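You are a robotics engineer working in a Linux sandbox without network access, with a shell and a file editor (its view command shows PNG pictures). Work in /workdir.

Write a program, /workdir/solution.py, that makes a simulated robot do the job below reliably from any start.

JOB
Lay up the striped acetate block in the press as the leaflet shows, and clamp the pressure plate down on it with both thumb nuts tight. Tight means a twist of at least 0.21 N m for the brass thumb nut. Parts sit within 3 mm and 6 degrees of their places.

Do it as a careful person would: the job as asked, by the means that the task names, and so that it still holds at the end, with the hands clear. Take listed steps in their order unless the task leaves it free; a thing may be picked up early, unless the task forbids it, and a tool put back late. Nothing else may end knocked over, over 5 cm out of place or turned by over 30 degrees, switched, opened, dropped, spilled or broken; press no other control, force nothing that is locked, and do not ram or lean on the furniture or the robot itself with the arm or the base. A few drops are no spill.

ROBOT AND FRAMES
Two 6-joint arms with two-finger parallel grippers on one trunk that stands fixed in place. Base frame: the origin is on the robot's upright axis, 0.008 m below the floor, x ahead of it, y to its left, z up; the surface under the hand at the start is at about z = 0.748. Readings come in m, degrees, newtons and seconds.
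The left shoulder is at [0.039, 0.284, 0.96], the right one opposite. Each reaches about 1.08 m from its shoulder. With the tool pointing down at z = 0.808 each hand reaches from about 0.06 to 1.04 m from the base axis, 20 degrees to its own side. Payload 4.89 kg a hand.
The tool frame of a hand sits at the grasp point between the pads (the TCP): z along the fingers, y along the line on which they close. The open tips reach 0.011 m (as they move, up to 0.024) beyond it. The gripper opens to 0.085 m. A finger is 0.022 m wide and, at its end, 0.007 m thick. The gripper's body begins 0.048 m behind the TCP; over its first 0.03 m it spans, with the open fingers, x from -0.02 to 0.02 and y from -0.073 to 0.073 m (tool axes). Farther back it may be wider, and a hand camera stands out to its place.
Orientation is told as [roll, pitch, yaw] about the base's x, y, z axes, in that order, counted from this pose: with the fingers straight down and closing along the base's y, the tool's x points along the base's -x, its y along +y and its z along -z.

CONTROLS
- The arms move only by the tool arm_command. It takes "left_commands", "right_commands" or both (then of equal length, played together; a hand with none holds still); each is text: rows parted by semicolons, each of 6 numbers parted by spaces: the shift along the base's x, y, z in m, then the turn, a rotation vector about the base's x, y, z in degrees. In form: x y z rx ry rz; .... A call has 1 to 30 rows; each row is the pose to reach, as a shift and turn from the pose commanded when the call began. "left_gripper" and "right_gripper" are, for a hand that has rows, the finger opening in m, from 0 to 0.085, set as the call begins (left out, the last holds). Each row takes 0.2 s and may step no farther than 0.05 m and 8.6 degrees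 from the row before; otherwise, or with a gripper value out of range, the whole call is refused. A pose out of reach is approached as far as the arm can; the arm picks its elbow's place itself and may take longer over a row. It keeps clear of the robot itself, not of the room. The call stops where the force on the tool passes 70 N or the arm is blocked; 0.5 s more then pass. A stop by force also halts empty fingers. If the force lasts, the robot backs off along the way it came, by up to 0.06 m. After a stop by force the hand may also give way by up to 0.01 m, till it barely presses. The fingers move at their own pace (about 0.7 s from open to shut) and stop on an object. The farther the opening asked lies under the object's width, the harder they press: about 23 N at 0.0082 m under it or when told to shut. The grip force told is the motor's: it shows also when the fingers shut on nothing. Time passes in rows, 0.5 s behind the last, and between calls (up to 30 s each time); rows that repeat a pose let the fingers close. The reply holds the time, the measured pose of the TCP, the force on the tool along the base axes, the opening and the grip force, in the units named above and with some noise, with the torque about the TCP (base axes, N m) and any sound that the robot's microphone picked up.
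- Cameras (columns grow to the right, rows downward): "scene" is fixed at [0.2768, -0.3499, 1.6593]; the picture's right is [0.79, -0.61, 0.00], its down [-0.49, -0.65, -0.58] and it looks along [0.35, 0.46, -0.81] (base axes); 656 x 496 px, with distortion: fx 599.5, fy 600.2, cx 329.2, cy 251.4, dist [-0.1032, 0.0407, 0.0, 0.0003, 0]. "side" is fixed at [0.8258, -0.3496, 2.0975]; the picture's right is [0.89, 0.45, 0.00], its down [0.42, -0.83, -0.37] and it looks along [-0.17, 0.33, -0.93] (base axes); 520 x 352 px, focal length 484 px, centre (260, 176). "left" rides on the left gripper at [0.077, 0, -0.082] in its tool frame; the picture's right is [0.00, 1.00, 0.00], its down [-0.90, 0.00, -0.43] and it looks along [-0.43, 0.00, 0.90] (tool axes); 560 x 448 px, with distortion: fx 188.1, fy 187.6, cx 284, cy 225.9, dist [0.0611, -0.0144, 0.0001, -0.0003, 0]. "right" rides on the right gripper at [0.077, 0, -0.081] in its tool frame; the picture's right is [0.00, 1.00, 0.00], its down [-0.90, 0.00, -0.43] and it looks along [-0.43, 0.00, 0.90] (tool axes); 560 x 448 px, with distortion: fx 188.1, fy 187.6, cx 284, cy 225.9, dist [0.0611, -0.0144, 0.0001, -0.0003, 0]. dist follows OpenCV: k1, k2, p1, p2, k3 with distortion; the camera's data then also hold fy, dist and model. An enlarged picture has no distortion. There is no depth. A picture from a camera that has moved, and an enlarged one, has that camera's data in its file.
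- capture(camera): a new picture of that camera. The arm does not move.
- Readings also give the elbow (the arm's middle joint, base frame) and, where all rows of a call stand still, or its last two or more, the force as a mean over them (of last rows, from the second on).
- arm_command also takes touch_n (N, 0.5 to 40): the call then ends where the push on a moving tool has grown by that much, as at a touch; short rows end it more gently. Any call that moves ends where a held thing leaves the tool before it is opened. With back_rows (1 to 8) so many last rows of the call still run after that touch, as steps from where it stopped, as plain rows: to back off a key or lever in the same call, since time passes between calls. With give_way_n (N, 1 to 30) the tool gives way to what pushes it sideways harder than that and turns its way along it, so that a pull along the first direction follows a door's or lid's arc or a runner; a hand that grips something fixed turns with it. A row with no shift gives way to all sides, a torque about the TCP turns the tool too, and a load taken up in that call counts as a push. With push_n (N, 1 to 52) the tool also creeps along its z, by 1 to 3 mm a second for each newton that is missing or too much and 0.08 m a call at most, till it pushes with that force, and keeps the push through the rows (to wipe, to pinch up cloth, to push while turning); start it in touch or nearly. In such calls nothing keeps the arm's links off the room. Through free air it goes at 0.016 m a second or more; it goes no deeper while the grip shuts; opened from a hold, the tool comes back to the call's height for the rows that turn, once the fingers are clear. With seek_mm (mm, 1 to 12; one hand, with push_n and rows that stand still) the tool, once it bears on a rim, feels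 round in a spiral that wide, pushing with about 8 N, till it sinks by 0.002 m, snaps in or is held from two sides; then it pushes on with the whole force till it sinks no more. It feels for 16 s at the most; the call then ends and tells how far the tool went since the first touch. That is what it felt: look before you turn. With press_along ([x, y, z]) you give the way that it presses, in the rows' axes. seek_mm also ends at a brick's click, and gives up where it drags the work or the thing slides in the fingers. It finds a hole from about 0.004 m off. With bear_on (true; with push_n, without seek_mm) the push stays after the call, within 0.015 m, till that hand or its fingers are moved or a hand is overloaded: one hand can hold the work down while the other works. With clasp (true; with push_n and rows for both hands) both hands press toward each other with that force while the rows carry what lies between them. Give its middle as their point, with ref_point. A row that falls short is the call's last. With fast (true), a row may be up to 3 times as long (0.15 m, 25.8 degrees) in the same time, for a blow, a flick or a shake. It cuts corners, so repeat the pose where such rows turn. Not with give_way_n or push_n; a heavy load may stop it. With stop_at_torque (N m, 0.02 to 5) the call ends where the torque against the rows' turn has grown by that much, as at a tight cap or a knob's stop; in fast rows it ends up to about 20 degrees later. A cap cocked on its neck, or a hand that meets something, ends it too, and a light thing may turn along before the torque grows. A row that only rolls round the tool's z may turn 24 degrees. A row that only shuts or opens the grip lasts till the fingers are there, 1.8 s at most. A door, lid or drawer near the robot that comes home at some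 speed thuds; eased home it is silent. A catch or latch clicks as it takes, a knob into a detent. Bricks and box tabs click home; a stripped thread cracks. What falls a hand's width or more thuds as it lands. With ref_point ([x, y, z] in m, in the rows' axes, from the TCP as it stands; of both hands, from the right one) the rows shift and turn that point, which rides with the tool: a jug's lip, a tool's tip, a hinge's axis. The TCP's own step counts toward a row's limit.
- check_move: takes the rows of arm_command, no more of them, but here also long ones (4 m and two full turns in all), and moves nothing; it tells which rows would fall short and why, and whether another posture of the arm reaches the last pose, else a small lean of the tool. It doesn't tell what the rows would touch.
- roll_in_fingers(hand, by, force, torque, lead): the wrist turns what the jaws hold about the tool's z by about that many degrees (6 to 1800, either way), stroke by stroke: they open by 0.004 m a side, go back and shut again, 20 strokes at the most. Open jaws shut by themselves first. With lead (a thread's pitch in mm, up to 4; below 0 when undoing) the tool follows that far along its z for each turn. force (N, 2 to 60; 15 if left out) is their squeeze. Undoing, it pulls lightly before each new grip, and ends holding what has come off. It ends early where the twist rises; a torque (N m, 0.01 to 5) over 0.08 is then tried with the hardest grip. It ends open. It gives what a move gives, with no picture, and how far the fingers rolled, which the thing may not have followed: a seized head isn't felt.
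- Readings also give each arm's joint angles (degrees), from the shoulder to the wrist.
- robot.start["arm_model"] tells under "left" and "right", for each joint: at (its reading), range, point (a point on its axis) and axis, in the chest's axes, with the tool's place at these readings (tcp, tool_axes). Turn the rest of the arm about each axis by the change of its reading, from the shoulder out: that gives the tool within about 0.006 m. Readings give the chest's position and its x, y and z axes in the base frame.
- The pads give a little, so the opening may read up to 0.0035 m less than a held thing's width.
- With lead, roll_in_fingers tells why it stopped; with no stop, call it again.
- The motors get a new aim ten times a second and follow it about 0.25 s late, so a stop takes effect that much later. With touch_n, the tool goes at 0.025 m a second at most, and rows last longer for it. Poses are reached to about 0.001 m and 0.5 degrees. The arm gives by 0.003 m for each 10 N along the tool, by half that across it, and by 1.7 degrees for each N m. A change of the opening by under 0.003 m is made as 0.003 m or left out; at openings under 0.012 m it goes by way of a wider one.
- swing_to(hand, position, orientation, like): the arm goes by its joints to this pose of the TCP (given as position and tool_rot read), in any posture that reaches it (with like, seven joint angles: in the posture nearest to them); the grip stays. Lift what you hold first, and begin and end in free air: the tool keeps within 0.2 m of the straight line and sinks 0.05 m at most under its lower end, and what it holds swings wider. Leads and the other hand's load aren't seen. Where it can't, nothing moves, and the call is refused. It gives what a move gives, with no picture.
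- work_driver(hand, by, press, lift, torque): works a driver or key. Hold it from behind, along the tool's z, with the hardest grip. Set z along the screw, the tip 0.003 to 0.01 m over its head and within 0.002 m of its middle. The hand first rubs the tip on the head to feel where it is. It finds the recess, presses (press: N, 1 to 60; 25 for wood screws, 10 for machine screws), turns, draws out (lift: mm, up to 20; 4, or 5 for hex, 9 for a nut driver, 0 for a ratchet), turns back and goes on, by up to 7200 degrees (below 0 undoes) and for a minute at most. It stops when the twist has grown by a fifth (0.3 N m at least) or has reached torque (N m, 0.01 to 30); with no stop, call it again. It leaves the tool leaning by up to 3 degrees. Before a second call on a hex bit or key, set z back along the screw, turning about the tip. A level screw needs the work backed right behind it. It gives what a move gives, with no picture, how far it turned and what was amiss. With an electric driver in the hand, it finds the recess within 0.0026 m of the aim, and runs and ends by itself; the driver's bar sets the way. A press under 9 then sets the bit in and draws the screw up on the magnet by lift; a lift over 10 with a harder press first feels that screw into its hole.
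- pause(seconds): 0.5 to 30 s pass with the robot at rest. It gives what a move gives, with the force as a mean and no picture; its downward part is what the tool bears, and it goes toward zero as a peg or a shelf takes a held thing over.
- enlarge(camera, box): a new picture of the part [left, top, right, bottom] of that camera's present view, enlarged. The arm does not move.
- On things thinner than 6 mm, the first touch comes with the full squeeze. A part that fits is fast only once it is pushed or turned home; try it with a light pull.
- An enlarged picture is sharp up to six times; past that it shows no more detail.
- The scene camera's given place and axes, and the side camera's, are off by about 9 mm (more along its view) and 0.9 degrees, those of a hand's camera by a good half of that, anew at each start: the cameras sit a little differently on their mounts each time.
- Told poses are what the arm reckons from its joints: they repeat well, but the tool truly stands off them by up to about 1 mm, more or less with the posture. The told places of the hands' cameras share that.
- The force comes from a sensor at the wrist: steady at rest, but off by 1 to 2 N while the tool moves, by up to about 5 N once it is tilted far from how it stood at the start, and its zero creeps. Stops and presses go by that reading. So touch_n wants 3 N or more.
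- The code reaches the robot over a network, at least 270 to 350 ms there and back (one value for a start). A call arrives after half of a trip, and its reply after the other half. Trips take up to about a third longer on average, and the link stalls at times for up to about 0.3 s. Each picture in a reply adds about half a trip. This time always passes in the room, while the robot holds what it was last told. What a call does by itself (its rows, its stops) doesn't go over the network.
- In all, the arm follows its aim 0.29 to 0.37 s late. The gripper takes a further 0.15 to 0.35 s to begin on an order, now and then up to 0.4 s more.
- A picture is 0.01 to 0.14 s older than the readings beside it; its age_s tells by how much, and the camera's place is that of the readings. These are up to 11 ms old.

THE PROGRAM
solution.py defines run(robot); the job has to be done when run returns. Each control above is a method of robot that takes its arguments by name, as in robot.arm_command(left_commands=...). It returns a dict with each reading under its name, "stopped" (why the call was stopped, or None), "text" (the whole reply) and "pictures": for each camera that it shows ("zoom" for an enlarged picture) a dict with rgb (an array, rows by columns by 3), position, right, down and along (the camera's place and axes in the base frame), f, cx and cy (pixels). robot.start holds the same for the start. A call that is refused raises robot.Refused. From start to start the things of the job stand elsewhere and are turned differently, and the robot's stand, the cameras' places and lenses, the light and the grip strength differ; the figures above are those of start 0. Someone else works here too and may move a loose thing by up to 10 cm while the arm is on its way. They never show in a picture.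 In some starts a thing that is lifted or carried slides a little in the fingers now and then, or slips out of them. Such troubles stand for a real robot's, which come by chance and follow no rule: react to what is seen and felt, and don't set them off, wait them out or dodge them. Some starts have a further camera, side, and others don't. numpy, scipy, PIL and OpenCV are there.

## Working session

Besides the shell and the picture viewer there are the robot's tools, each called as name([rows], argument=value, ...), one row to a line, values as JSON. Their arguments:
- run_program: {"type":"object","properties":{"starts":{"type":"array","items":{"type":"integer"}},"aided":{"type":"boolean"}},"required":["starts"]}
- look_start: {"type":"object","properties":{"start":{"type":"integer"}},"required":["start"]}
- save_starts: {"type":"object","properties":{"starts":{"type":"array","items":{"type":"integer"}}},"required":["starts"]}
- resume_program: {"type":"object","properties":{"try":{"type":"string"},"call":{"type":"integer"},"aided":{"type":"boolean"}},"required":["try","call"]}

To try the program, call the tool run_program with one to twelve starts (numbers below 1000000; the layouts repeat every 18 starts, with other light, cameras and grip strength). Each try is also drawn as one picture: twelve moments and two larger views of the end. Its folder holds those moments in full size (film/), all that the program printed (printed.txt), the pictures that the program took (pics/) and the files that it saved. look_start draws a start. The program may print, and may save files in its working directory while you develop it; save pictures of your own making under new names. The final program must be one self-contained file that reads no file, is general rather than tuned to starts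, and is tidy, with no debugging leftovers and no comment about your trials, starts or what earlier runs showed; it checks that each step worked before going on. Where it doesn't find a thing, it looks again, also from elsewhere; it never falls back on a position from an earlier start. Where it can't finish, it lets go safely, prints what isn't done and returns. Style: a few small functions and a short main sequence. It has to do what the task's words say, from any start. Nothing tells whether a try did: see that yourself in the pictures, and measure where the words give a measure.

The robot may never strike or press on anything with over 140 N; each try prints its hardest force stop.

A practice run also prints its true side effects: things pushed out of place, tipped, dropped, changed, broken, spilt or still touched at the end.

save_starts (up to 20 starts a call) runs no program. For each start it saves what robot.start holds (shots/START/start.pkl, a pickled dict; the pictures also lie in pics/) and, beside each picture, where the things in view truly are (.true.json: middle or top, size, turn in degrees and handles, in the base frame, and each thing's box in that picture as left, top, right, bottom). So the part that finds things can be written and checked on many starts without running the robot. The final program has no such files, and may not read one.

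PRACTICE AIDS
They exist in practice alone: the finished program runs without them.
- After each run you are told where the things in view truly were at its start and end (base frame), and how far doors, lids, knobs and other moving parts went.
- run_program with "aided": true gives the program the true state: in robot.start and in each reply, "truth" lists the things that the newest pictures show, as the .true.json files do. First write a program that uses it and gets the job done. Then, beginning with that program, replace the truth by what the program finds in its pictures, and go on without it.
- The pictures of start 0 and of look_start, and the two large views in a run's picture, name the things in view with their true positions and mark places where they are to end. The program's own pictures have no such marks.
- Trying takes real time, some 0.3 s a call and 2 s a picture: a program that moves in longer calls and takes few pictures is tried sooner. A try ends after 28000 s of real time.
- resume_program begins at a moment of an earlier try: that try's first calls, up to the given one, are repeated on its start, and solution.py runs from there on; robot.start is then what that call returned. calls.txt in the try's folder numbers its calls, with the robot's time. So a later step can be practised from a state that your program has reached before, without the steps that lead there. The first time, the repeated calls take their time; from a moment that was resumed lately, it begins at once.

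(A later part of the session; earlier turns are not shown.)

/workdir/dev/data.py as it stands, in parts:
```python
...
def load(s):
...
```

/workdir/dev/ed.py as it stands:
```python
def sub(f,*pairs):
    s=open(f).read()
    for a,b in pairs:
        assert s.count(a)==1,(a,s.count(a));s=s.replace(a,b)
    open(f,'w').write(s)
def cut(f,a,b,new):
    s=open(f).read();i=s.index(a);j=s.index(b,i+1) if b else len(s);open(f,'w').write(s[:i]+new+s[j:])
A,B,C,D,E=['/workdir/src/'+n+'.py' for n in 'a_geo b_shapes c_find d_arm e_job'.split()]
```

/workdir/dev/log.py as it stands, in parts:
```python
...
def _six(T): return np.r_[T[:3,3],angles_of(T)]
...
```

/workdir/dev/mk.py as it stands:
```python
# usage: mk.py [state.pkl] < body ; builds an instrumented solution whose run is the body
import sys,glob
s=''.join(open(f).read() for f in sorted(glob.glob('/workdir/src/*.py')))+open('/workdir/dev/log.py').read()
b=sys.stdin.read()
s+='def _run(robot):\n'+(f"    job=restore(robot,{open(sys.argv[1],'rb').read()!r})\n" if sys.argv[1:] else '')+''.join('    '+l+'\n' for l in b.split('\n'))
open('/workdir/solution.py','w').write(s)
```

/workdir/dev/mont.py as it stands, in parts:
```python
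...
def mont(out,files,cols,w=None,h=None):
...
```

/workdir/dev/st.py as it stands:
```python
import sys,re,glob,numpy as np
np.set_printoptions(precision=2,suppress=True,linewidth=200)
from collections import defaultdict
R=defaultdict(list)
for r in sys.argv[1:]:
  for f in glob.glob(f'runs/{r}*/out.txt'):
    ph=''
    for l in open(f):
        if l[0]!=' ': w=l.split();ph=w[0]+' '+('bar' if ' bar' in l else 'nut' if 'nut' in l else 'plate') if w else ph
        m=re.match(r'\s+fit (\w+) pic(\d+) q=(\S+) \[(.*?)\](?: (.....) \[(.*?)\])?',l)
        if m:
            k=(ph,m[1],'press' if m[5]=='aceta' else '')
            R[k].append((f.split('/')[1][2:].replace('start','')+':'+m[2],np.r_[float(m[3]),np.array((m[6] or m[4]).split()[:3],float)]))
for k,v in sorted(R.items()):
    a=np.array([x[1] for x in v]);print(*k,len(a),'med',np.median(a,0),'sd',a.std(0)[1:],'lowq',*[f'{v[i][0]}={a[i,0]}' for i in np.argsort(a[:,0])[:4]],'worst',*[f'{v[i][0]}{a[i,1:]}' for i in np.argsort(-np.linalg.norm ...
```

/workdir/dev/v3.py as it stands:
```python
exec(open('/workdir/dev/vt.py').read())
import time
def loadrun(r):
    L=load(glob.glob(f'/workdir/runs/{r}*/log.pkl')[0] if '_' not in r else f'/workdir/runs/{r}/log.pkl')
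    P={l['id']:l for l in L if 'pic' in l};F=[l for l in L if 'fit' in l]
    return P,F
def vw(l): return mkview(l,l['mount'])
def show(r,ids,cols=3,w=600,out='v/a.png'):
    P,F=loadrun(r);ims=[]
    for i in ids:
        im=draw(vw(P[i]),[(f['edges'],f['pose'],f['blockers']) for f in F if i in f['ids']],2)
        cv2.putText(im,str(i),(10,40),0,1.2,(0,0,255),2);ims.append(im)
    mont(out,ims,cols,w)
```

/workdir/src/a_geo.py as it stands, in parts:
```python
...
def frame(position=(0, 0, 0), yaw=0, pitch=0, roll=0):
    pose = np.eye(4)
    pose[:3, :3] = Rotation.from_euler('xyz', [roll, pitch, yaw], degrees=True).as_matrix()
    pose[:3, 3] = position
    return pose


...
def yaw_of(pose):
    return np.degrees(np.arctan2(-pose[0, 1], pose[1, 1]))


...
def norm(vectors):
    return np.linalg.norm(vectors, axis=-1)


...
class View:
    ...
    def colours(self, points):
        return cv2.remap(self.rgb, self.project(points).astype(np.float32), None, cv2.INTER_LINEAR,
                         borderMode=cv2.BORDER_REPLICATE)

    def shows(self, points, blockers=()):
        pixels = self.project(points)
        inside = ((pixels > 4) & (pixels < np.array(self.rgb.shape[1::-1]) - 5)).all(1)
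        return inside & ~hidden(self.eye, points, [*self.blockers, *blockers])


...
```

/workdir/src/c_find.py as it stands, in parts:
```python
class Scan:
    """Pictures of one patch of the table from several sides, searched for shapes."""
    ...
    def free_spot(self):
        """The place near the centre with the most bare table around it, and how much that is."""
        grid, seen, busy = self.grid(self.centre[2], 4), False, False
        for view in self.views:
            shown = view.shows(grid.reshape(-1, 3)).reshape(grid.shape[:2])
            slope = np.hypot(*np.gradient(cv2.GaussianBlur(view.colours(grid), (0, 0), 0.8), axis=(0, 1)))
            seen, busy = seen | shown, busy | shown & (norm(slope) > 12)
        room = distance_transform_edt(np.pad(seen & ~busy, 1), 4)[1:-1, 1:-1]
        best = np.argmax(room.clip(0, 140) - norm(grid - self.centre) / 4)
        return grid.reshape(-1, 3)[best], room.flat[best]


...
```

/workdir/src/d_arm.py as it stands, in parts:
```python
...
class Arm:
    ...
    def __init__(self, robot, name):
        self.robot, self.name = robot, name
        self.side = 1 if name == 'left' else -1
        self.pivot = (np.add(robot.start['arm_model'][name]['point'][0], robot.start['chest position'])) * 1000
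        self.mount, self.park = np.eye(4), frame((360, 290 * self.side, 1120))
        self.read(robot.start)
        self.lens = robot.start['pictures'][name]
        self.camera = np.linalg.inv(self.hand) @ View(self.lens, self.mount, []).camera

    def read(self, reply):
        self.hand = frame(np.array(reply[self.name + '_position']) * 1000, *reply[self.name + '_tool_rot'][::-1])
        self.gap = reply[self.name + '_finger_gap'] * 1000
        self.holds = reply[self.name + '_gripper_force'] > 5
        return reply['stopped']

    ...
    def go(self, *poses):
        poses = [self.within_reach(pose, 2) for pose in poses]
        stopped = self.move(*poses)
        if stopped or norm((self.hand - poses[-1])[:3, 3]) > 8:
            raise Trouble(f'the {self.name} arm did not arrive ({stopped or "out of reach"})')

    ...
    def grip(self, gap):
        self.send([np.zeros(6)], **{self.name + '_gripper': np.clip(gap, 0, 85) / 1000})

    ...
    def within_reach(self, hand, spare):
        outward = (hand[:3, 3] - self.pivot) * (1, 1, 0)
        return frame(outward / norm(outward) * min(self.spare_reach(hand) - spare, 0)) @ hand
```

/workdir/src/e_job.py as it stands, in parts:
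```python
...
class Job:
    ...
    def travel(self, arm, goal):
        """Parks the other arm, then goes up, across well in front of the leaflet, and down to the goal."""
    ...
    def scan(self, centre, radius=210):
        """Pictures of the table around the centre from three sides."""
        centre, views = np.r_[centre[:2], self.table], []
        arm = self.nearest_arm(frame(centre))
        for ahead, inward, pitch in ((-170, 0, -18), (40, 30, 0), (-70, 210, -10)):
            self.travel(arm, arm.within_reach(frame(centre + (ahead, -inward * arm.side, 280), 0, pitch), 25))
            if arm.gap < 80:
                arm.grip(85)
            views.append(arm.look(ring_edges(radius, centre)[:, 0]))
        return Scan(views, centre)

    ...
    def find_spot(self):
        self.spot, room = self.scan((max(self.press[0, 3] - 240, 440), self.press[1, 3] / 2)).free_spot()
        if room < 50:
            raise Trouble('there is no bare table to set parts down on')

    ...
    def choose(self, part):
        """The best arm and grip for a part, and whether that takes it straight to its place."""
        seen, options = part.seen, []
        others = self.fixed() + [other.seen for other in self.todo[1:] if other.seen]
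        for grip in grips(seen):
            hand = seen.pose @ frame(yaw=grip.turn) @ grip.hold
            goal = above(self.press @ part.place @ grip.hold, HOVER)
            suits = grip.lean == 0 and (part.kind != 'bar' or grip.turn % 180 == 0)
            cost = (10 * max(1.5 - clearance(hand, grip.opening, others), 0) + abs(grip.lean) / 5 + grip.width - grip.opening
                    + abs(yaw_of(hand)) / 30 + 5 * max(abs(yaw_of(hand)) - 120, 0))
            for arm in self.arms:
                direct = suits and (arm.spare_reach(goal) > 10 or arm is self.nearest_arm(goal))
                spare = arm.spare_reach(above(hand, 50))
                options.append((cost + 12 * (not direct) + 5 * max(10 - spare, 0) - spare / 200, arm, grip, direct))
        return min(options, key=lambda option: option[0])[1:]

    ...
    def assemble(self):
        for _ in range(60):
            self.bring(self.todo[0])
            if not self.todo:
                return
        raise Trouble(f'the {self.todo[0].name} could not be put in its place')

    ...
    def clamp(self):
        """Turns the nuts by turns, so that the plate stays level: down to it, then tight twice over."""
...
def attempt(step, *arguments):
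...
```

```bash
cd /workdir && grep -n "Mishap\|Stopped\|clamped\|Error" runs/020*/out.txt | cut -c6-150; python dev/st.py 020 | cut -c1-260
```

```text
020_start0/out.txt:92:Mishap: the teal bar is not where it should be.
020_start0/out.txt:272:The block is laid up and clamped.
020_start12/out.txt:16:Mishap: the fingers missed the black bar.
020_start12/out.txt:272:The block is laid up and clamped.
020_start13/out.txt:16:Mishap: the fingers missed the black bar.
020_start13/out.txt:277:The block is laid up and clamped.
020_start15/out.txt:170:Mishap: the right arm did not arrive (out of reach).
020_start15/out.txt:176:Stopped, as the right arm did not arrive (out of reach). Not done: thumb nut, thumb nut, clamping.
020_start15/out.txt:177:Mishap: the right arm did not arrive (out of reach).
020_start15/out.txt:178:Mishap: the right arm did not arrive (out of reach).
020_start2/out.txt:101:Mishap: the fingers missed the orange bar.
020_start2/out.txt:276:The block is laid up and clamped.
020_start37/out.txt:69:Mishap: the left arm did not arrive (stopped in row 11 (left hand): the held thing left the tool; the commanded pose is no
020_start37/out.txt:282:The block is laid up and clamped.
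020_start5/out.txt:312:The block is laid up and clamped.
020_start9/out.txt:9:Mishap: the black bar is not where it should be.
020_start9/out.txt:139:Mishap: the left arm did not arrive (stopped in row 8 (left hand): the held thing left the tool; the commanded pose is now
020_start9/out.txt:156:Mishap: the left arm did not arrive (stopped in row 13 (left hand): the held thing left the tool; the commanded pose is no
020_start9/out.txt:468:Stopped, as the brown bar could not be put in its place. Not done: brown bar, cream bar, black bar, pressure plate, thumb 
check bar inspect  101 med [ 0.77 -0.1   0.    0.2 ] sd [0.6  0.52 0.6 ] lowq 0_2:17=0.44 0_13:71=0.49 0_9:34=0.57 0_12:70=0.58 worst 0_12:70[ 1.3 -1.5  0.7] 0_13:71[0.4 1.4 1.4]
check nut inspect  24 med [ 0.74 -0.15  0.1  11.4 ] sd [17.49  0.42 14.37] lowq 0_2:78=0.67 0_2:83=0.67 0_12:86=0.7 0_13:85=0.7 worst 0_13:85[-25.7   0.   32.7] 0_0:81[-26.5   0.1  32. ]
check plate inspect  7 med [ 0.78 -0.3   0.1   0.1 ] sd [0.39 0.26 0.47] lowq 0_2:73=0.67 0_15:71=0.71 0_37:75=0.74 0_12:74=0.78 worst 0_13:75[0.6 0.4 1.2] 0_0:73[-0.3  0.7  0.5]
find_press plate find_press press 8 med [ 0.89 -0.1  -0.45 -0.25] sd [0.53 0.73 0.6 ] lowq 0_12:2=0.87 0_13:2=0.88 0_9:2=0.89 0_37:2=0.89 worst 0_5:2[-0.8 -1.3 -0.6] 0_12:2[-0.5 -0.6 -1.4]
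insert bar refit_hold  108 med [ 0.76  0.2   0.   -0.35] sd [0.68 0.48 0.92] lowq 0_15:30=0.57 0_9:20=0.59 0_9:45=0.59 0_5:41=0.61 worst 0_9:45[-2.6  0.7  4.8] 0_5:41[-1.3 -0.7  2.8]
insert bar refit_press press 101 med [ 0.86 -0.3  -0.1  -0.1 ] sd [0.52 0.41 0.65] lowq 0_13:49=0.61 0_37:53=0.64 0_5:15=0.67 0_15:49=0.7 worst 0_37:69[-1.7 -0.3 -1. ] 0_2:67[-0.9 -0.7 -1.6]
insert nut refit_hold  13 med [ 0.7  0.2 -0.2 63.7] sd [18.33  0.5  33.43] lowq 0_5:82=0.62 0_2:77=0.66 0_2:76=0.66 0_37:79=0.67 worst 0_0:80[-25.9   0.7  68.1] 0_13:84[-25.1  -0.7  68.2]
insert nut refit_press press 12 med [ 0.87 -0.7  -0.3  -0.55] sd [0.54 0.35 0.75] lowq 0_0:79=0.66 0_13:83=0.67 0_5:86=0.71 0_37:78=0.78 worst 0_2:80[-1.1 -0.7 -1.6] 0_2:75[-0.9 -0.7 -1.7]
insert plate refit_hold  7 med [0.83 0.2  0.1  1.1 ] sd [0.33 0.31 1.06] lowq 0_0:72=0.77 0_2:72=0.8 0_13:74=0.8 0_15:70=0.83 worst 0_37:74[ 0.1 -0.3  2.9] 0_15:70[0.9 0.4 2.2]
insert plate refit_press press 7 med [ 0.71 -0.1  -0.6  -0.4 ] sd [0.29 0.54 0.93] lowq 0_12:72=0.53 0_15:69=0.64 0_5:76=0.69 0_2:71=0.71 worst 0_2:71[ 0.1 -0.8 -1.9] 0_37:73[-0.4 -1.2 -1.2]
pick bar inspect  166 med [0.8 0.2 0.1 0.1] sd [4.73 4.77 0.54] lowq 0_9:14=0.0 0_0:46=0.0 0_13:40=0.56 0_13:60=0.58 worst 0_0:46[-26.2  56.6   0.2] 0_9:14[54.5 24.1  0.5]
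pick nut inspect  20 med [ 0.77  0.3  -0.7  -1.9 ] sd [ 47.27 118.41  12.77] lowq 0_5:79=0.65 0_5:84=0.67 0_12:75=0.67 0_13:77=0.68 worst 0_12:80[  85.3 -351.3  -10.4] 0_37:81[ 135.8 -265.   -12. ]
pick plate inspect  7 med [ 0.89 -0.4   0.2   0.4 ] sd [0.4  0.34 0.39] lowq 0_12:71=0.88 0_5:75=0.88 0_13:72=0.88 0_15:68=0.89 worst 0_15:68[0.1 0.2 1.1] 0_5:75[-0.6  0.8  0.4]
```

```bash
cd /workdir && sed -n '128,185p' runs/020_start9/out.txt | cut -c1-190; echo; sed -n '160,178p' runs/020_start15/out.txt | cut -c1-190; tail -12 runs/020_start15/calls.txt | cut -c1-200
```

```text
   fit inspect pic60 q=0.69 [-0.1  0.9 -0.6 -0.   0.  -0.5] brown [0.4 0.1 0. ] 0
   #288 r {'gripper': 0.002} [ 851.  -127.5  776.8   -0.1    0.     8.7] F [0.0, -0.2, 0.1] T 0.01 gap 14.1 23.9 
set_aside #288 t=528 brown bar right turn90 lean0 open22.0
   #290 r {'touch_n': 5} [567.5 105.  771.8   0.3   0.  -89.7] F [0.1, -0.3, 0.9] T 0.01 gap 14.1 23.7 stopped in row 11 (right hand): the force on the tool changed by as mu
   short 34.0
bring #292 t=539 brown bar
pick #292 t=539 brown bar left turn180 lean0 open58.0
   fit inspect pic61 q=0.78 [-0.1 -1.2  0.2  0.   0.   0.2] brown [ 0.3 -0.1  0.1] 0
   #300 l {'gripper': 0.038} [562.3 106.5 768.5  -0.1  -0.4   0.1] F [0.0, -0.2, -0.5] T 0.0 gap 49.9 23.7 
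insert #300 t=555 brown bar left turn180 lean0 open58.0
   #301 l {} [772.6 175.2 818.3  -0.2   0.3  19.5] F [0.8, 0.3, -0.4] T 0.01 gap 38.1 0.0 stopped in row 8 (left hand): the held thing left the tool; the comman
Mishap: the left arm did not arrive (stopped in row 8 (left hand): the held thing left the tool; the commanded pose is now the measured one).
bring #303 t=560 brown bar
search #303 t=560 brown bar
survey #303 t=560 [array([772.6, 175.2, 818.3])] range(0, 40, 5)
   bro[678. 116. 745.]0L cre[804. -73. 752.]0 bla[ 770. -137.  753.]0 pre[863. 470. 758.]0 thu[931. -98. 751.]0 thu[922. -19. 751.]0
pick #313 t=574 brown bar left turn270 lean0 open26.0
   fit inspect pic65 q=0.89 [ 1.   0.3  0.4 -0.  -0.   0.2] brown [1.2 1.1 0.8] 90
   #320 l {'gripper': 0.006} [679.2 116.2 771.1   0.    0.  -84.9] F [0.2, 0.0, -0.1] T -0.01 gap 17.9 24.1 
set_aside #320 t=609 brown bar left turn270 lean0 open26.0
   #322 l {'touch_n': 5} [567.3 105.  771.2  -0.2  -0.1  90. ] F [0.6, -0.1, 0.4] T 0.0 gap 17.9 23.8 stopped in row 10 (left hand): the force on the tool changed by as muc
   short 33.4
bring #324 t=621 brown bar
pick #324 t=621 brown bar left turn90 lean0 open26.0
   fit inspect pic66 q=0.85 [ 0.1 -0.8  0.4  0.   0.  -0. ] brown [-0.5 -0.7  0.2] 90
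   #331 l {'gripper': 0.006} [567.5 105.1 769.9   0.2   0.1 -90. ] F [0.6, 0.1, -0.6] T 0.0 gap 17.9 24.1 
set_aside #331 t=635 brown bar left turn90 lean0 open26.0
   #332 l {} [567.9 104.8 842.8   0.2   0.3  -9.2] F [0.0, -0.1, -0.7] T -0.03 gap 6.1 0.1 stopped in row 13 (left hand): the held thing left the tool; the comma
Mishap: the left arm did not arrive (stopped in row 13 (left hand): the held thing left the tool; the commanded pose is now the measured one).
bring #334 t=641 brown bar
search #334 t=641 brown bar
survey #334 t=641 [array([567.9, 104.8, 842.8])] range(0, 40, 5)
   bro[568. 106. 745.]0L cre[804. -73. 752.]0 bla[ 770. -137.  753.]0 pre[863. 470. 758.]0 thu[931. -98. 751.]0 thu[922. -19. 751.]0
pick #344 t=656 brown bar left turn270 lean0 open26.0
   fit inspect pic70 q=0.80 [ 0.4  0.4  0.7 -0.   0.   0. ] brown [0.9 0.8 0.5] 90
   #351 l {'gripper': 0.006} [567.8 106.1 770.    0.3  -0.1 -27.7] F [0.3, -0.1, -0.3] T -0.01 gap 17.9 23.4 
set_aside #351 t=688 brown bar left turn270 lean0 open26.0
   #353 l {'touch_n': 5} [567.7 105.3 770.1   0.2   0.1  89.8] F [0.0, -0.1, 0.9] T -0.02 gap 17.9 24.5 stopped in row 11 (left hand): the force on the tool changed by as muc
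   short 32.3
bring #355 t=699 brown bar
pick #355 t=699 brown bar left turn90 lean0 open26.0
   fit inspect pic71 q=0.89 [-0.1 -0.6  0.9  0.   0.  -0.3] brown [-0.7 -0.6  0.8] 90
   #362 l {'gripper': 0.006} [567.6 106.1 769.4  -0.1   0.  -90.5] F [0.4, -0.1, 0.0] T 0.0 gap 17.9 24.0 
set_aside #362 t=713 brown bar left turn90 lean0 open26.0
   #364 l {'touch_n': 5} [567.6 104.8 769.3   0.3  -0.1  90. ] F [0.3, -0.3, 0.9] T -0.01 gap 17.9 23.8 stopped in row 11 (left hand): the force on the tool changed by as muc
   short 31.5
bring #366 t=726 brown bar
pick #366 t=726 brown bar left turn90 lean0 open26.0
   fit inspect pic72 q=0.85 [-0.4 -0.1  0.5 -0.  -0.  -0.3] brown [ 0.2 -0.2  0.3] 90
   #373 l {'gripper': 0.006} [567.9 104.5 769.4   0.2  -0.1  89.5] F [0.5, -0.3, 0.4] T -0.03 gap 17.9 23.5 
set_aside #373 t=735 brown bar left turn90 lean0 open26.0
   #375 l {'touch_n': 5} [567.4 105.  769.6  -0.1   0.   90. ] F [0.2, -0.5, 0.8] T -0.02 gap 17.9 24.2 stopped in row 11 (left hand): the force on the tool changed by as muc
   short 31.8
bring #377 t=743 brown bar
pick #377 t=743 brown bar left turn90 lean0 open26.0
   fit inspect pic73 q=0.89 [ 0.   0.1  0.8  0.  -0.   0. ] brown [0.6 0.  0.7] 90
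   #384 l {'gripper': 0.006} [567.6 105.1 771.1  -0.1   0.   90. ] F [0.1, 0.0, 0.3] T -0.03 gap 17.9 24.1 
set_aside #384 t=753 brown bar left turn90 lean0 open26.0

   fit refit_hold pic70 q=0.83 [ 0.3  0.2  0.9  0.  -0.4  0.1] press [0.9 0.4 2.2] 0
   #349 l {'touch_n': 5} [801.1 143.8 787.3   0.2  -0.3  35. ] F [1.0, 0.7, 0.3] T 0.0 gap 40.0 44.2 stopped in row 15 (left hand): the force on the tool changed by as muc
   short 3.7
check #351 t=628 pressure plate
   fit inspect pic71 q=0.71 [ 0.1  0.7  1.2 -0.  -0.  -0.3] press [-0.4  0.1  0. ] 0
bring #354 t=631 thumb nut
pick #354 t=631 thumb nut right turn0 lean-20 open42.0
   fit inspect pic72 q=0.69 [ 1.6  0.5  1.   0.  -0.  -0. ] brass [-0.5 -0.  -1.3] 0
   #362 r {'gripper': 0.018} [922.6 -71.2 761.1  -0.2 -20.1  -0.2] F [0.0, -0.2, 0.0] T 0.03 gap 29.5 44.0 
set_aside #362 t=649 thumb nut right turn0 lean-20 open42.0
Mishap: the right arm did not arrive (out of reach).
   #365 r {'touch_n': 5} [446.6 209.8 756.6   0.2 -19.9 -88.9] F [-0.2, 0.7, -0.5] T 0.05 gap 29.5 43.9 stopped in row 12 (right hand): the force on the tool changed by as mu
   short 27.4
bring #367 t=666 thumb nut
search #367 t=666 thumb nut
survey #367 t=666 [array([446.4, 209.3, 833.1])] range(0, 40, 5)
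Stopped, as the right arm did not arrive (out of reach). Not done: thumb nut, thumb nut, clamping.
Mishap: the right arm did not arrive (out of reach).
Mishap: the right arm did not arrive (out of reach).
360 644.9 s arm_command
361 647.0 s arm_command
362 648.8 s arm_command
363 652.9 s arm_command
364 659.9 s arm_command
365 663.0 s arm_command
366 664.6 s arm_command
367 665.9 s arm_command
368 667.3 s arm_command
369 668.6 s arm_command
370 669.8 s arm_command
371 671.1 s arm_command
```

View /workdir/runs/020_start15/film.png

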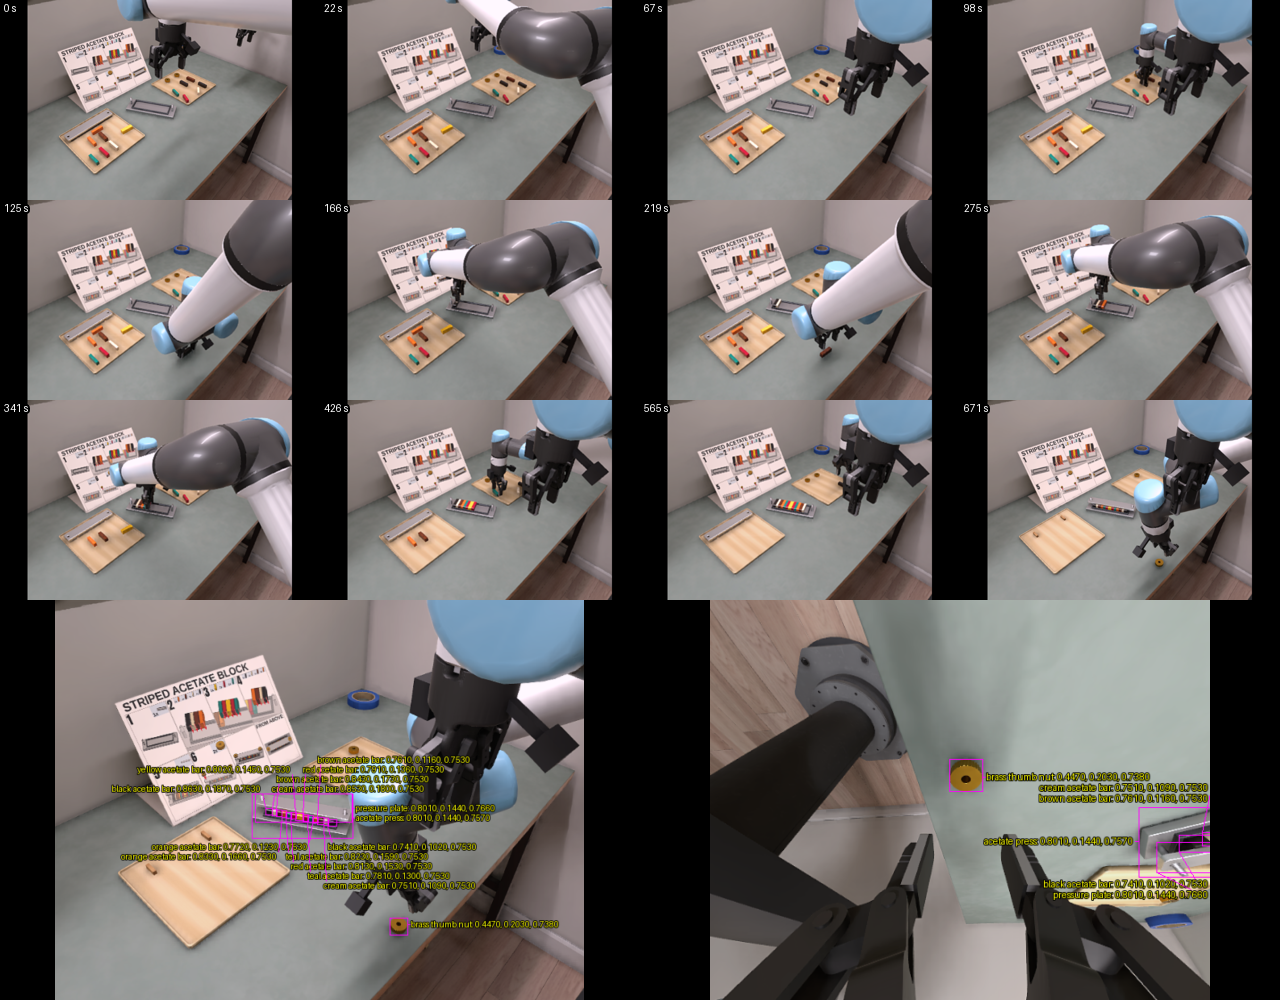

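```bash
cd /workdir && python - <<'E'
import pickle,glob,numpy as np
for r in sorted(glob.glob('runs/020*')):
    d=pickle.load(open(sorted(glob.glob(r+'/state*.pkl'))[0],'rb'))['st'];print(r,d['spot'].round(),d['press'][:2,3].round())
for s in range(18):
    d=pickle.load(open(f'shots/{s}/start.pkl','rb'));print(s,*[np.round(np.array(d[k])*100).astype(int) for k in('left_position','left_elbow','right_position','right_elbow')])
E
python dev/mk.py runs/020_start15/state354.pkl <<'E'
L,R=job.arms
def chk(arm,p):
    c=' '.join(map(str,np.r_[(p-arm.hand)[:3,3]/1000,Rotation.from_matrix(p[:3,:3]@arm.hand[:3,:3].T).as_rotvec(degrees=True)].round(4)))
    print(_six(p),robot.check_move(**{arm.name+'_commands':c})['text'][:330].replace('\n',' '))
chk(R,frame((70,0,0))@R.hand);chk(R,frame((-20,0,0))@R.hand)
for p in((360,400,1120),(300,290,1300),(380,450,1200)): chk(L,frame(p))
E
```

```text
runs/020_start0 [404. -40. 748.] [617. 160.]
runs/020_start12 [544. 201. 741.] [783. 155.]
runs/020_start13 [659.  61. 744.] [791. 154.]
runs/020_start15 [513. 204. 729.] [801. 144.]
runs/020_start2 [485.  -6. 735.] [741. -29.]
runs/020_start37 [534. 116. 743.] [798.  86.]
runs/020_start5 [554.  78. 743.] [783. 156.]
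runs/020_start9 [568. 105. 738.] [823. 194.]
0 [ 52  21 108] [  6  41 139] [ 66 -32  99] [ 19 -42 137]
1 [ 54  16 106] [ 10  40 138] [ 63 -25  99] [ 17 -41 137]
2 [ 56   6 104] [ 16  37 137] [ 49 -44  99] [  1 -39 138]
3 [ 64  16 106] [ 19  38 136] [ 58 -26 102] [ 11 -41 138]
4 [ 55  11 108] [ 13  39 138] [ 67 -44 109] [ 17 -44 137]
5 [ 51  24 104] [  4  42 138] [ 65 -27 100] [ 18 -41 137]
6 [ 66  19 105] [ 20  39 136] [ 69 -38 104] [ 19 -43 136]
7 [ 70  25 101] [ 23  41 135] [ 71 -37 100] [ 22 -43 135]
8 [ 60  17 108] [ 14  40 138] [ 60 -37 110] [ 10 -42 138]
9 [ 59  32 106] [ 10  42 138] [ 69 -30 106] [ 20 -41 136]
10 [ 55   9 102] [ 15  38 137] [ 65 -35 107] [ 15 -42 137]
11 [72 32 97] [ 25  42 134] [ 58 -23  99] [ 13 -41 138]
12 [ 53  17 108] [  9  41 138] [ 67 -31  99] [ 19 -42 136]
13 [ 58  17 107] [ 13  40 138] [ 63 -32 101] [ 15 -42 138]
14 [ 60  10 101] [ 19  37 136] [ 66 -37 107] [ 16 -43 137]
15 [ 60  22 106] [ 13  40 138] [ 68 -36  98] [ 21 -43 136]
16 [ 59  28 104] [ 12  41 138] [ 67 -31 103] [ 18 -42 137]
17 [54 15 99] [ 13  39 138] [ 65 -33 106] [ 16 -42 137]
```

resume_program(try="020_start15", call=364)

```text
start 15: the program ran to its end; ended at 663 s after 7 calls; force stops 0; side effects: press nut0 is still touched; picture: runs/021_start15/film.png
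truly, at the start (base frame, m): acetate press middle [0.801, 0.144, 0.757], turned -145.0 degrees; black acetate bar middle [0.777, -0.187, 0.744], turned -86.0 degrees; cream acetate bar middle [0.712, 0.4, 0.744], turned -82.0 degrees; brown acetate bar middle [0.856, -0.179, 0.744], turned -82.0 degrees; orange acetate bar middle [0.785, 0.457, 0.744], turned -84.0 degrees; teal acetate bar middle [0.699, 0.491, 0.744], turned -82.0 degrees; red acetate bar middle [0.748, -0.03, 0.744], turned -111.0 degrees; yellow acetate bar middle [0.754, 0.312, 0.744], turned 1.0 degrees; red acetate bar middle [0.706, 0.446, 0.744], turned -82.0 degrees; teal acetate bar middle [0.816, -0.025, 0.744], turned -103.0 degrees; orange acetate bar middle [0.827, 0.411, 0.744], turned -174.0 degrees; brown acetate bar middle [0.779, 0.41, 0.744], turned -84.0 degrees; cream acetate bar middle [0.751, -0.126, 0.744], turned 44.0 degrees; black acetate bar middle [0.85, -0.119, 0.744], turned -86.0 degrees; pressure plate middle [0.875, 0.423, 0.749], turned -82.0 degrees; brass thumb nut middle [0.931, -0.071, 0.743], turned -84.0 degrees
truly, at the end (base frame, m): acetate press middle [0.801, 0.144, 0.757], turned -145.0 degrees; black acetate bar middle [0.741, 0.102, 0.753], turned 35.0 degrees; cream acetate bar middle [0.853, 0.18, 0.753], turned 35.0 degrees; brown acetate bar middle [0.843, 0.173, 0.753], turned -145.0 degrees; orange acetate bar middle [0.772, 0.123, 0.753], turned 35.0 degrees; teal acetate bar middle [0.823, 0.159, 0.753], turned 35.0 degrees; red acetate bar middle [0.791, 0.136, 0.753], turned -145.0 degrees; yellow acetate bar middle [0.802, 0.145, 0.753], turned 35.0 degrees; red acetate bar middle [0.813, 0.153, 0.753], turned 35.0 degrees;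 teal acetate bar middle [0.781, 0.13, 0.753], turned -145.0 degrees; orange acetate bar middle [0.833, 0.166, 0.753], turned -145.0 degrees; brown acetate bar middle [0.761, 0.116, 0.753], turned 35.0 degrees; cream acetate bar middle [0.751, 0.109, 0.753], turned 35.0 degrees; black acetate bar middle [0.863, 0.187, 0.753], turned -145.0 degrees; pressure plate middle [0.801, 0.144, 0.766], turned 35.0 degrees; brass thumb nut middle [0.448, 0.202, 0.755], turned -173.0 degrees
```

```bash
cd /workdir && cat runs/021*/out.txt
```

```text
[517.3 208.9 773.6   0.1 -19.9 -89. ] every row is in reach
[427.3 208.9 773.6   0.1 -19.9 -89. ] every row is in reach
[ 360.  400. 1120.    0.    0.    0.] every row is in reach
[ 300.  290. 1300.    0.    0.    0.] every row is in reach
[ 380.  450. 1200.    0.    0.    0.] every row is in reach
END real 3
```

View /workdir/v/scenes0.png

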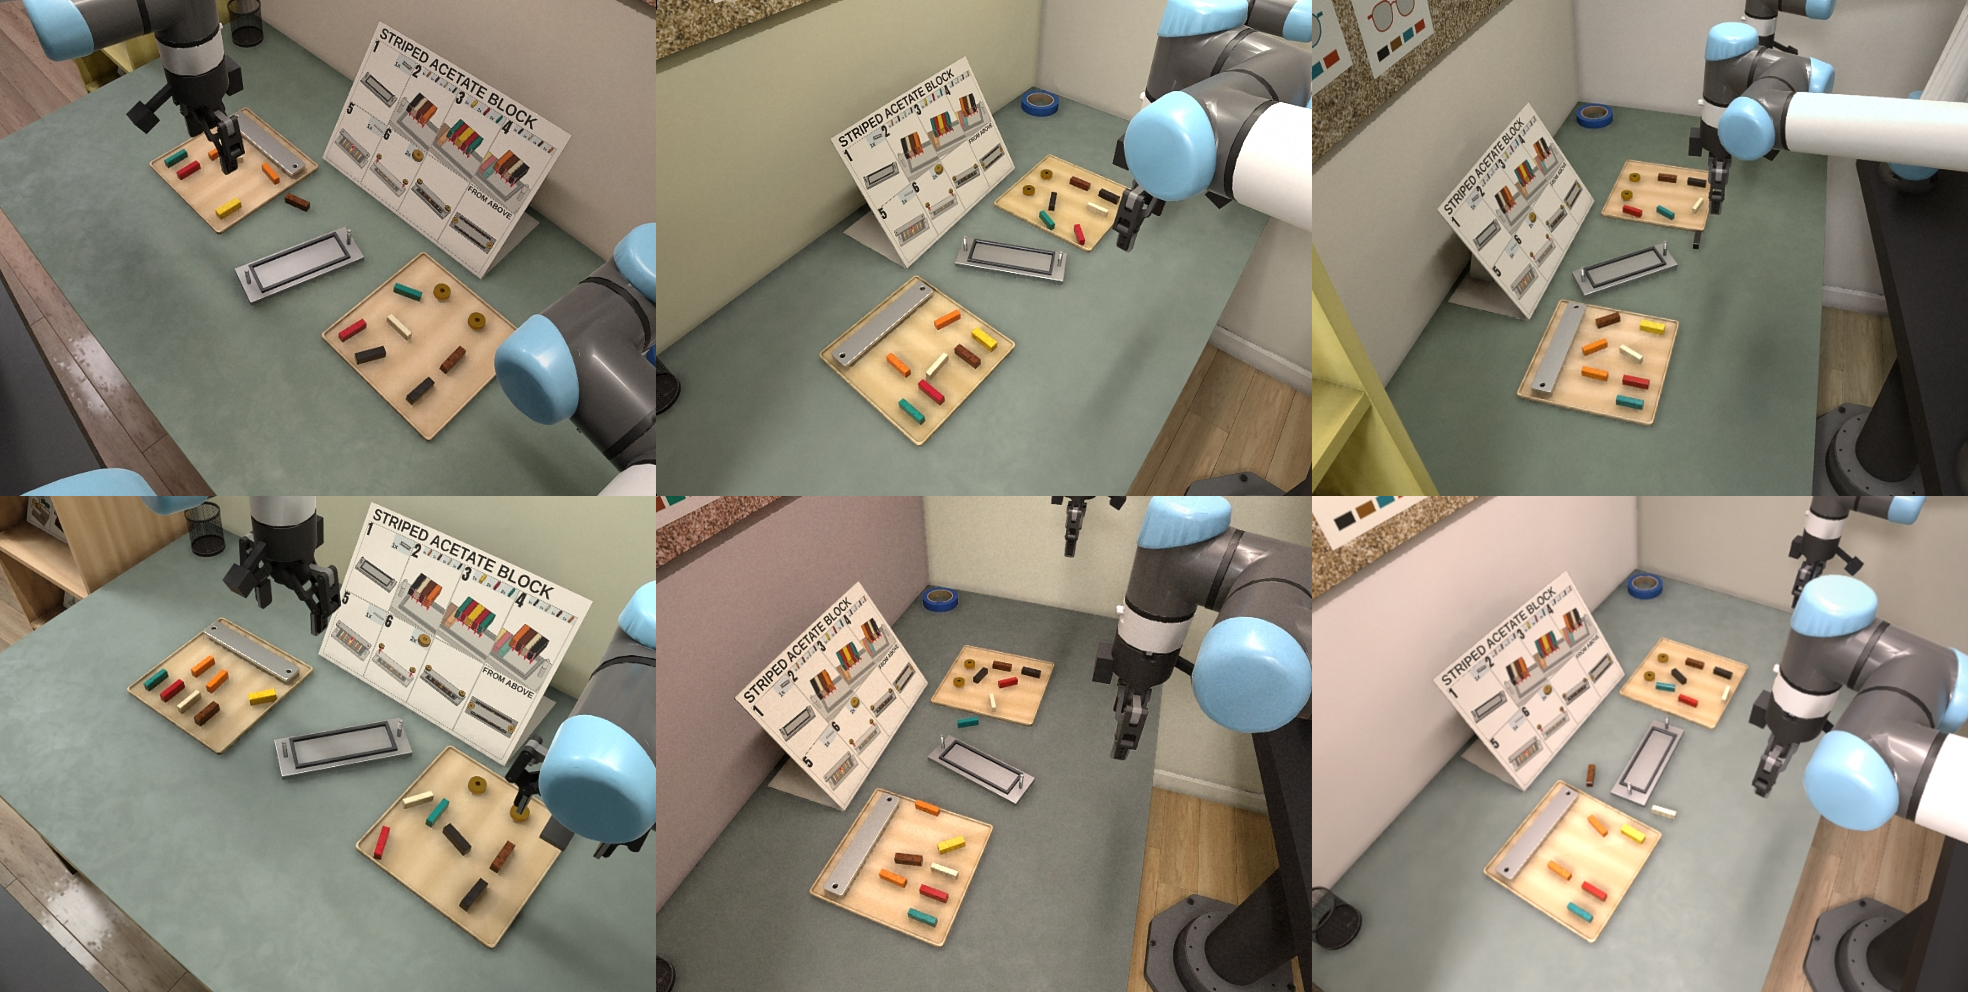

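```bash
cd /workdir && python dev/mk.py runs/020_start15/state354.pkl <<'E'
L,R=job.arms
print(robot.start['text'][:1500])
def chk(arm,p):
    c=' '.join(map(str,np.r_[(p-arm.hand)[:3,3]/1000,Rotation.from_matrix(p[:3,:3]@arm.hand[:3,:3].T).as_rotvec(degrees=True)].round(4)))
    print(_six(p),robot.check_move(**{arm.name+'_commands':c})['text'][:330].replace('\n',' '))
for d in((0,0,80),(-70,0,80),(0,0,200),(70,0,200),(70,0,300)): chk(R,frame(d)@R.hand)
L.go(frame((340,440,1200)))
for d in((0,0,80),(-70,0,80),(0,0,200),(70,0,200),(70,0,300)): chk(R,frame(d)@R.hand)
E
```

```text
(no output)
```

resume_program(try="020_start15", call=364)

```text
start 15: the program ran to its end; ended at 666 s after 13 calls; force stops 0; side effects: press nut0 is still touched; picture: runs/022_start15/film.png
truly, at the start (base frame, m): acetate press middle [0.801, 0.144, 0.757], turned -145.0 degrees; black acetate bar middle [0.777, -0.187, 0.744], turned -86.0 degrees; cream acetate bar middle [0.712, 0.4, 0.744], turned -82.0 degrees; brown acetate bar middle [0.856, -0.179, 0.744], turned -82.0 degrees; orange acetate bar middle [0.785, 0.457, 0.744], turned -84.0 degrees; teal acetate bar middle [0.699, 0.491, 0.744], turned -82.0 degrees; red acetate bar middle [0.748, -0.03, 0.744], turned -111.0 degrees; yellow acetate bar middle [0.754, 0.312, 0.744], turned 1.0 degrees; red acetate bar middle [0.706, 0.446, 0.744], turned -82.0 degrees; teal acetate bar middle [0.816, -0.025, 0.744], turned -103.0 degrees; orange acetate bar middle [0.827, 0.411, 0.744], turned -174.0 degrees; brown acetate bar middle [0.779, 0.41, 0.744], turned -84.0 degrees; cream acetate bar middle [0.751, -0.126, 0.744], turned 44.0 degrees; black acetate bar middle [0.85, -0.119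, 0.744], turned -86.0 degrees; pressure plate middle [0.875, 0.423, 0.749], turned -82.0 degrees; brass thumb nut middle [0.931, -0.071, 0.743], turned -84.0 degrees
truly, at the end (base frame, m): acetate press middle [0.801, 0.144, 0.757], turned -145.0 degrees; cream acetate bar middle [0.853, 0.18, 0.753], turned 35.0 degrees; brown acetate bar middle [0.843, 0.173, 0.753], turned -145.0 degrees; orange acetate bar middle [0.772, 0.123, 0.753], turned 35.0 degrees; teal acetate bar middle [0.823, 0.159, 0.753], turned 35.0 degrees; red acetate bar middle [0.791, 0.136, 0.753], turned -145.0 degrees; yellow acetate bar middle [0.802, 0.145, 0.753], turned 35.0 degrees; red acetate bar middle [0.813, 0.153, 0.753], turned 35.0 degrees; teal acetate bar middle [0.781, 0.13, 0.753], turned -145.0 degrees; orange acetate bar middle [0.833, 0.166, 0.753], turned -145.0 degrees; black acetate bar middle [0.863, 0.187, 0.753], turned -145.0 degrees; pressure plate middle [0.801, 0.144, 0.766], turned 35.0 degrees; brass thumb nut middle [0.448, 0.202, 0.755], turned -173.0 degrees; brass thumb nut middle [0.939, -0.15, 0.743], turned -84.0 degrees; plate tray middle [0.791, 0.411, 0.738], turned -82.0 degrees
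```

```bash
cd /workdir && cat runs/022*/out.txt
```

```text
t: 659.9
left_position: [0.3593, 0.2897, 1.1199]
left_tool_rot: [0.1, 0.2, 0.1]
left_wrist_force: [-0.1, 0.8, -0.1]
left_ft_torque: [-0.11, 0.0, 0.01]
left_finger_gap: 0.0475
left_gripper_force: 0.0
left_joint angles: [-0.6, -26.9, 0.0, 113.5, 86.4, 90.1, -0.5]
left_elbow: [-0.1321, 0.411, 1.339]
right_position: [0.4473, 0.2089, 0.7736]
right_tool_rot: [0.1, -19.9, -89.0]
right_wrist_force: [-0.5, 1.1, -0.6]
right_ft_torque: [-0.14, -0.03, 0.03]
right_finger_gap: 0.0295
right_gripper_force: 43.7
right_joint angles: [52.0, 55.4, 0.0, 60.9, 100.7, 102.5, 142.7]
right_elbow: [0.2701, -0.1401, 1.2021]
right joints allow a turn about the tool's z of: [30.0, -310.0]
chest position: [0.0001, -0.0002, 0.9601]
chest axes: [[1.0, 0.0, 0.0], [0.0, 1.0, 0.0], [0.0, 0.0, 1.0]]
[447.3 208.9 853.6   0.1 -19.9 -89. ] right hand would fall short: row 1 (row 1: the arm would meet the other arm; short by 0.019 m and 0.0 degrees; no clear posture reaches the last pose from here; it does with the tool turned by [0.0, 14.0, -5.0] degrees about the base axes)
[377.3 208.9 853.6   0.1 -19.9 -89. ] right hand would fall short: row 1 (row 1: the arm would meet the other arm; short by 0.052 m and 0.0 degrees; no clear posture reaches the last pose from here; it does with the tool turned by [10.0, 10.0, -4.0] degrees about the base axes)
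[447.3 208.9 973.6   0.1 -19.9 -89. ] right hand would fall short: row 1 (row 1: the arm would meet the other arm; short by 0.139 m and 0.0 degrees; no clear posture reaches the last pose from here; it does with the tool turned by [10.0, 10.0, -4.0] degrees about the base axes)
[517.3 208.9 973.6   0.1 -19.9 -89. ] every row is in reach
[ 517.3  208.9 1073.6    0.1  -19.9  -89. ] right hand would fall short: row 1 (row 1: the arm would meet the other arm; short by 0.212 m and 0.0 degrees; no clear posture reaches the last pose from here; it does with the tool turned by [11.0, -10.0, 4.0] degrees about the base axes)
[447.3 208.9 853.6   0.1 -19.9 -89. ] every row is in reach
[377.3 208.9 853.6   0.1 -19.9 -89. ] every row is in reach
[447.3 208.9 973.6   0.1 -19.9 -89. ] every row is in reach
[517.3 208.9 973.6   0.1 -19.9 -89. ] every row is in reach
[ 517.3  208.9 1073.6    0.1  -19.9  -89. ] right hand would fall short: row 1 (row 1: joint 3 at its end (1 is at the shoulder); short by 0.01 m and 0.0 degrees; no clear posture reaches the last pose from here; it does with the tool turned by [11.0, -10.0, 4.0] degrees about the base axes)
END real 7
```

```bash
cd /workdir && python - <<'E'
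exec(open('dev/v3.py').read())
import pickle
ims=[]
for r in sorted(glob.glob('runs/020*')):
    d=pickle.load(open(sorted(glob.glob(r+'/state*.pkl'))[0],'rb'))['st']
    P,F=loadrun(r[5:]);c=np.r_[max(d['press'][0,3]-240,440),d['press'][1,3]/2,d['table']]
    s=Scan([vw(P[i]) for i in(5,6,7)],c) if P[5]['gap']>.07 else None
    grid=s.grid(c[2],4);im=np.zeros((120,120,3),np.uint8);seen=False
    for k,v in enumerate(s.views):
        sh=v.shows(grid.reshape(-1,3)).reshape(120,120);im[sh]=v.colours(grid)[sh][:,::-1]
    for k,v in enumerate(s.views):
        sh=v.shows(grid.reshape(-1,3)).reshape(120,120)
        sl=norm(np.hypot(*np.gradient(cv2.GaussianBlur(v.colours(grid),(0,0),.8),axis=(0,1))));im[sh&(sl>12)]=np.eye(3)[k]*255
    p,room=s.free_spot();print(r,p.round(),room);i,j=((p-c)[:2]/4+60).astype(int);cv2.circle(im,(j,i),2,(0,255,255),-1)
    ims.append(im[::-1,::-1].copy())
mont('v/a.png',ims,4,300)
E
```

```text
runs/020_start0 [376. 148. 748.] 112.0
runs/020_start12 [543. 202. 741.] 113.13708498984761
runs/020_start13 [659.  61. 744.] 85.5102333057278
runs/020_start15 [513. 204. 729.] 106.50821564555478
runs/020_start2 [481. -15. 735.] 140.4563989286355
runs/020_start37 [534. 103. 743.] 139.71399357258383
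runs/020_start5 [523. 194. 743.] 120.33287165193059
runs/020_start9 [567. 105. 738.] 141.36477637657833
```

View /workdir/v/a.png

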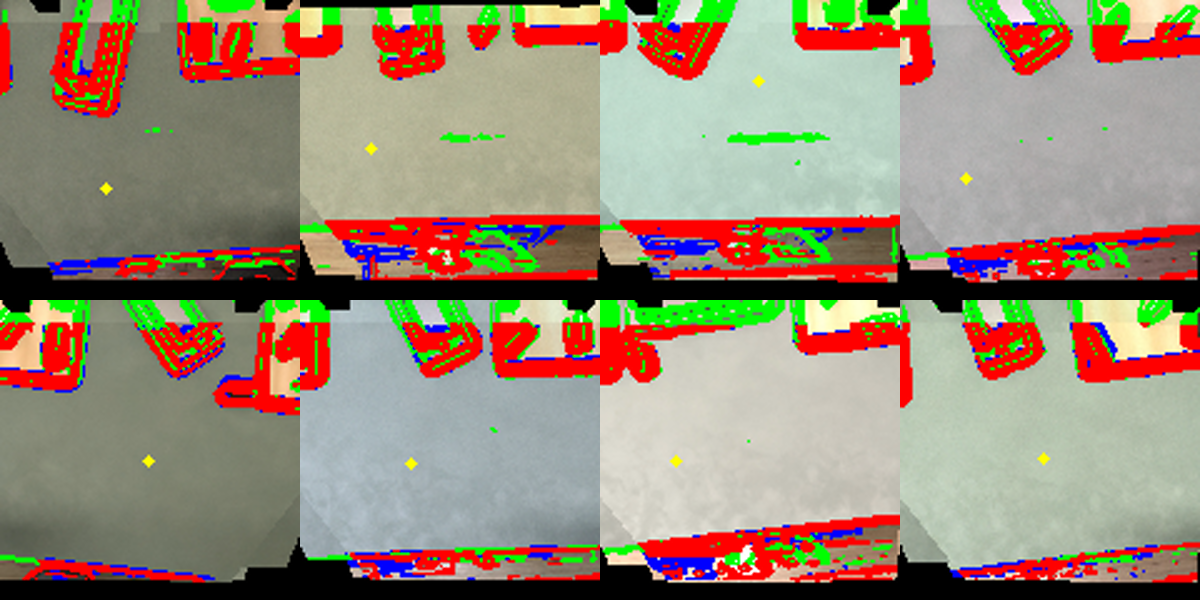

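```bash
cd /workdir && python - <<'EOF'
exec(open('/workdir/dev/ed.py').read())
sub(C,("self.grid(self.centre[2], 4), False, False","self.grid(self.centre[2], 4), 0, 0"),
("seen, busy = seen | shown, busy | shown & (norm(slope) > 12)","seen, busy = seen + shown, busy + (shown & (norm(slope) > 10))"),
("np.pad(seen & ~busy, 1)","np.pad((seen > 0) & (2 * busy <= seen), 1)"),
("room.clip(0, 140) - norm(grid - self.centre) / 4","room.clip(0, 130) - norm(grid - self.centre) / 3"))
sub(D,("frame((360, 290 * self.side, 1120))","frame((330, 430 if name == 'left' else -290, 1180))"))
sub(E,("""            self.travel(arm, arm.within_reach(frame(centre + (ahead, -inward * arm.side, 280), 0, pitch), 25))
""","""            x, y, z = centre + (ahead, -inward * arm.side, 280)
            y = y if x > 600 else max(y, -40) if arm.side > 0 else min(y, 180)
            attempt(self.travel, arm, arm.within_reach(frame((max(x, 330), y, z), 0, pitch), 25))
"""),("self.press[1, 3] / 2)).free_spot()","70)).free_spot()"),
("""            suits = grip.lean == 0 and (part.kind != 'bar' or grip.turn % 180 == 0)
""","""            crosswise = part.kind == 'bar' and grip.turn % 180 > 0
"""),(" + 5 * max(abs(yaw_of(hand)) - 120, 0))"," + 5 * max(abs(yaw_of(hand)) - 115, 0) + 12 * crosswise)"),
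("direct = suits and (","direct = not (crosswise or grip.lean) and ("))
EOF
python dev/mk.py runs/020_start9/state303.pkl <<'E'
job.arms[1].go(job.arms[1].park)
job.assemble();job.clamp();job.travel(job.arm,job.arm.park)
E
```

```text
(no output)
```

resume_program(try="020_start9", call=303, aided=true)

```text
start 9: the program ran to its end; ended at 1388 s after 388 calls; force stops 0; side effects: none; picture: runs/023_start9/film.png
truly, at the start (base frame, m): acetate press middle [0.823, 0.193, 0.765], turned 19.0 degrees; black acetate bar middle [0.771, -0.137, 0.752], turned -85.0 degrees; cream acetate bar middle [0.71, 0.456, 0.752], turned 48.0 degrees; brown acetate bar middle [0.85, -0.127, 0.752], turned -81.0 degrees; orange acetate bar middle [0.776, 0.508, 0.752], turned -88.0 degrees; teal acetate bar middle [0.692, 0.548, 0.752], turned -86.0 degrees; red acetate bar middle [0.732, 0.019, 0.752], turned 118.0 degrees; yellow acetate bar middle [0.789, 0.361, 0.752], turned 125.0 degrees; red acetate bar middle [0.696, 0.502, 0.752], turned -86.0 degrees; teal acetate bar middle [0.85, 0.09, 0.747], turned 25.0 degrees; orange acetate bar middle [0.719, 0.392, 0.752], turned -23.0 degrees; brown acetate bar middle [0.803, 0.469, 0.752], turned -78.0 degrees; cream acetate bar middle [0.804, -0.072, 0.752], turned 47.0 degrees; black acetate bar middle [0.876, -0.073, 0.752], turned 41.0 degrees; pressure plate middle [0.864, 0.468, 0.757], turned -86.0 degrees; brass thumb nut middle [0.922, -0.018, 0.75], turned -83.0 degrees
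truly, at the end (base frame, m): acetate press middle [0.823, 0.193, 0.765], turned 19.0 degrees; black acetate bar middle [0.753, 0.168, 0.761], turned 19.0 degrees; cream acetate bar middle [0.883, 0.214, 0.761], turned -161.0 degrees; brown acetate bar middle [0.777, 0.177, 0.761], turned -161.0 degrees; orange acetate bar middle [0.789, 0.181, 0.761], turned 19.0 degrees; teal acetate bar middle [0.848, 0.202, 0.761], turned 19.0 degrees; red acetate bar middle [0.837, 0.198, 0.761], turned -161.0 degrees; yellow acetate bar middle [0.824, 0.193, 0.761], turned -161.0 degrees; red acetate bar middle [0.811, 0.188, 0.761], turned 19.0 degrees; teal acetate bar middle [0.8, 0.185, 0.761], turned 19.0 degrees; orange acetate bar middle [0.859, 0.206, 0.761], turned 19.0 degrees; brown acetate bar middle [0.871, 0.21, 0.761], turned 19.0 degrees; cream acetate bar middle [0.766, 0.172, 0.761], turned 20.0 degrees; black acetate bar middle [0.894, 0.218, 0.761], turned 19.0 degrees; pressure plate middle [0.823, 0.193, 0.774], turned 20.0 degrees; brass thumb nut middle [0.729, 0.16, 0.785], turned -173.0 degrees
```

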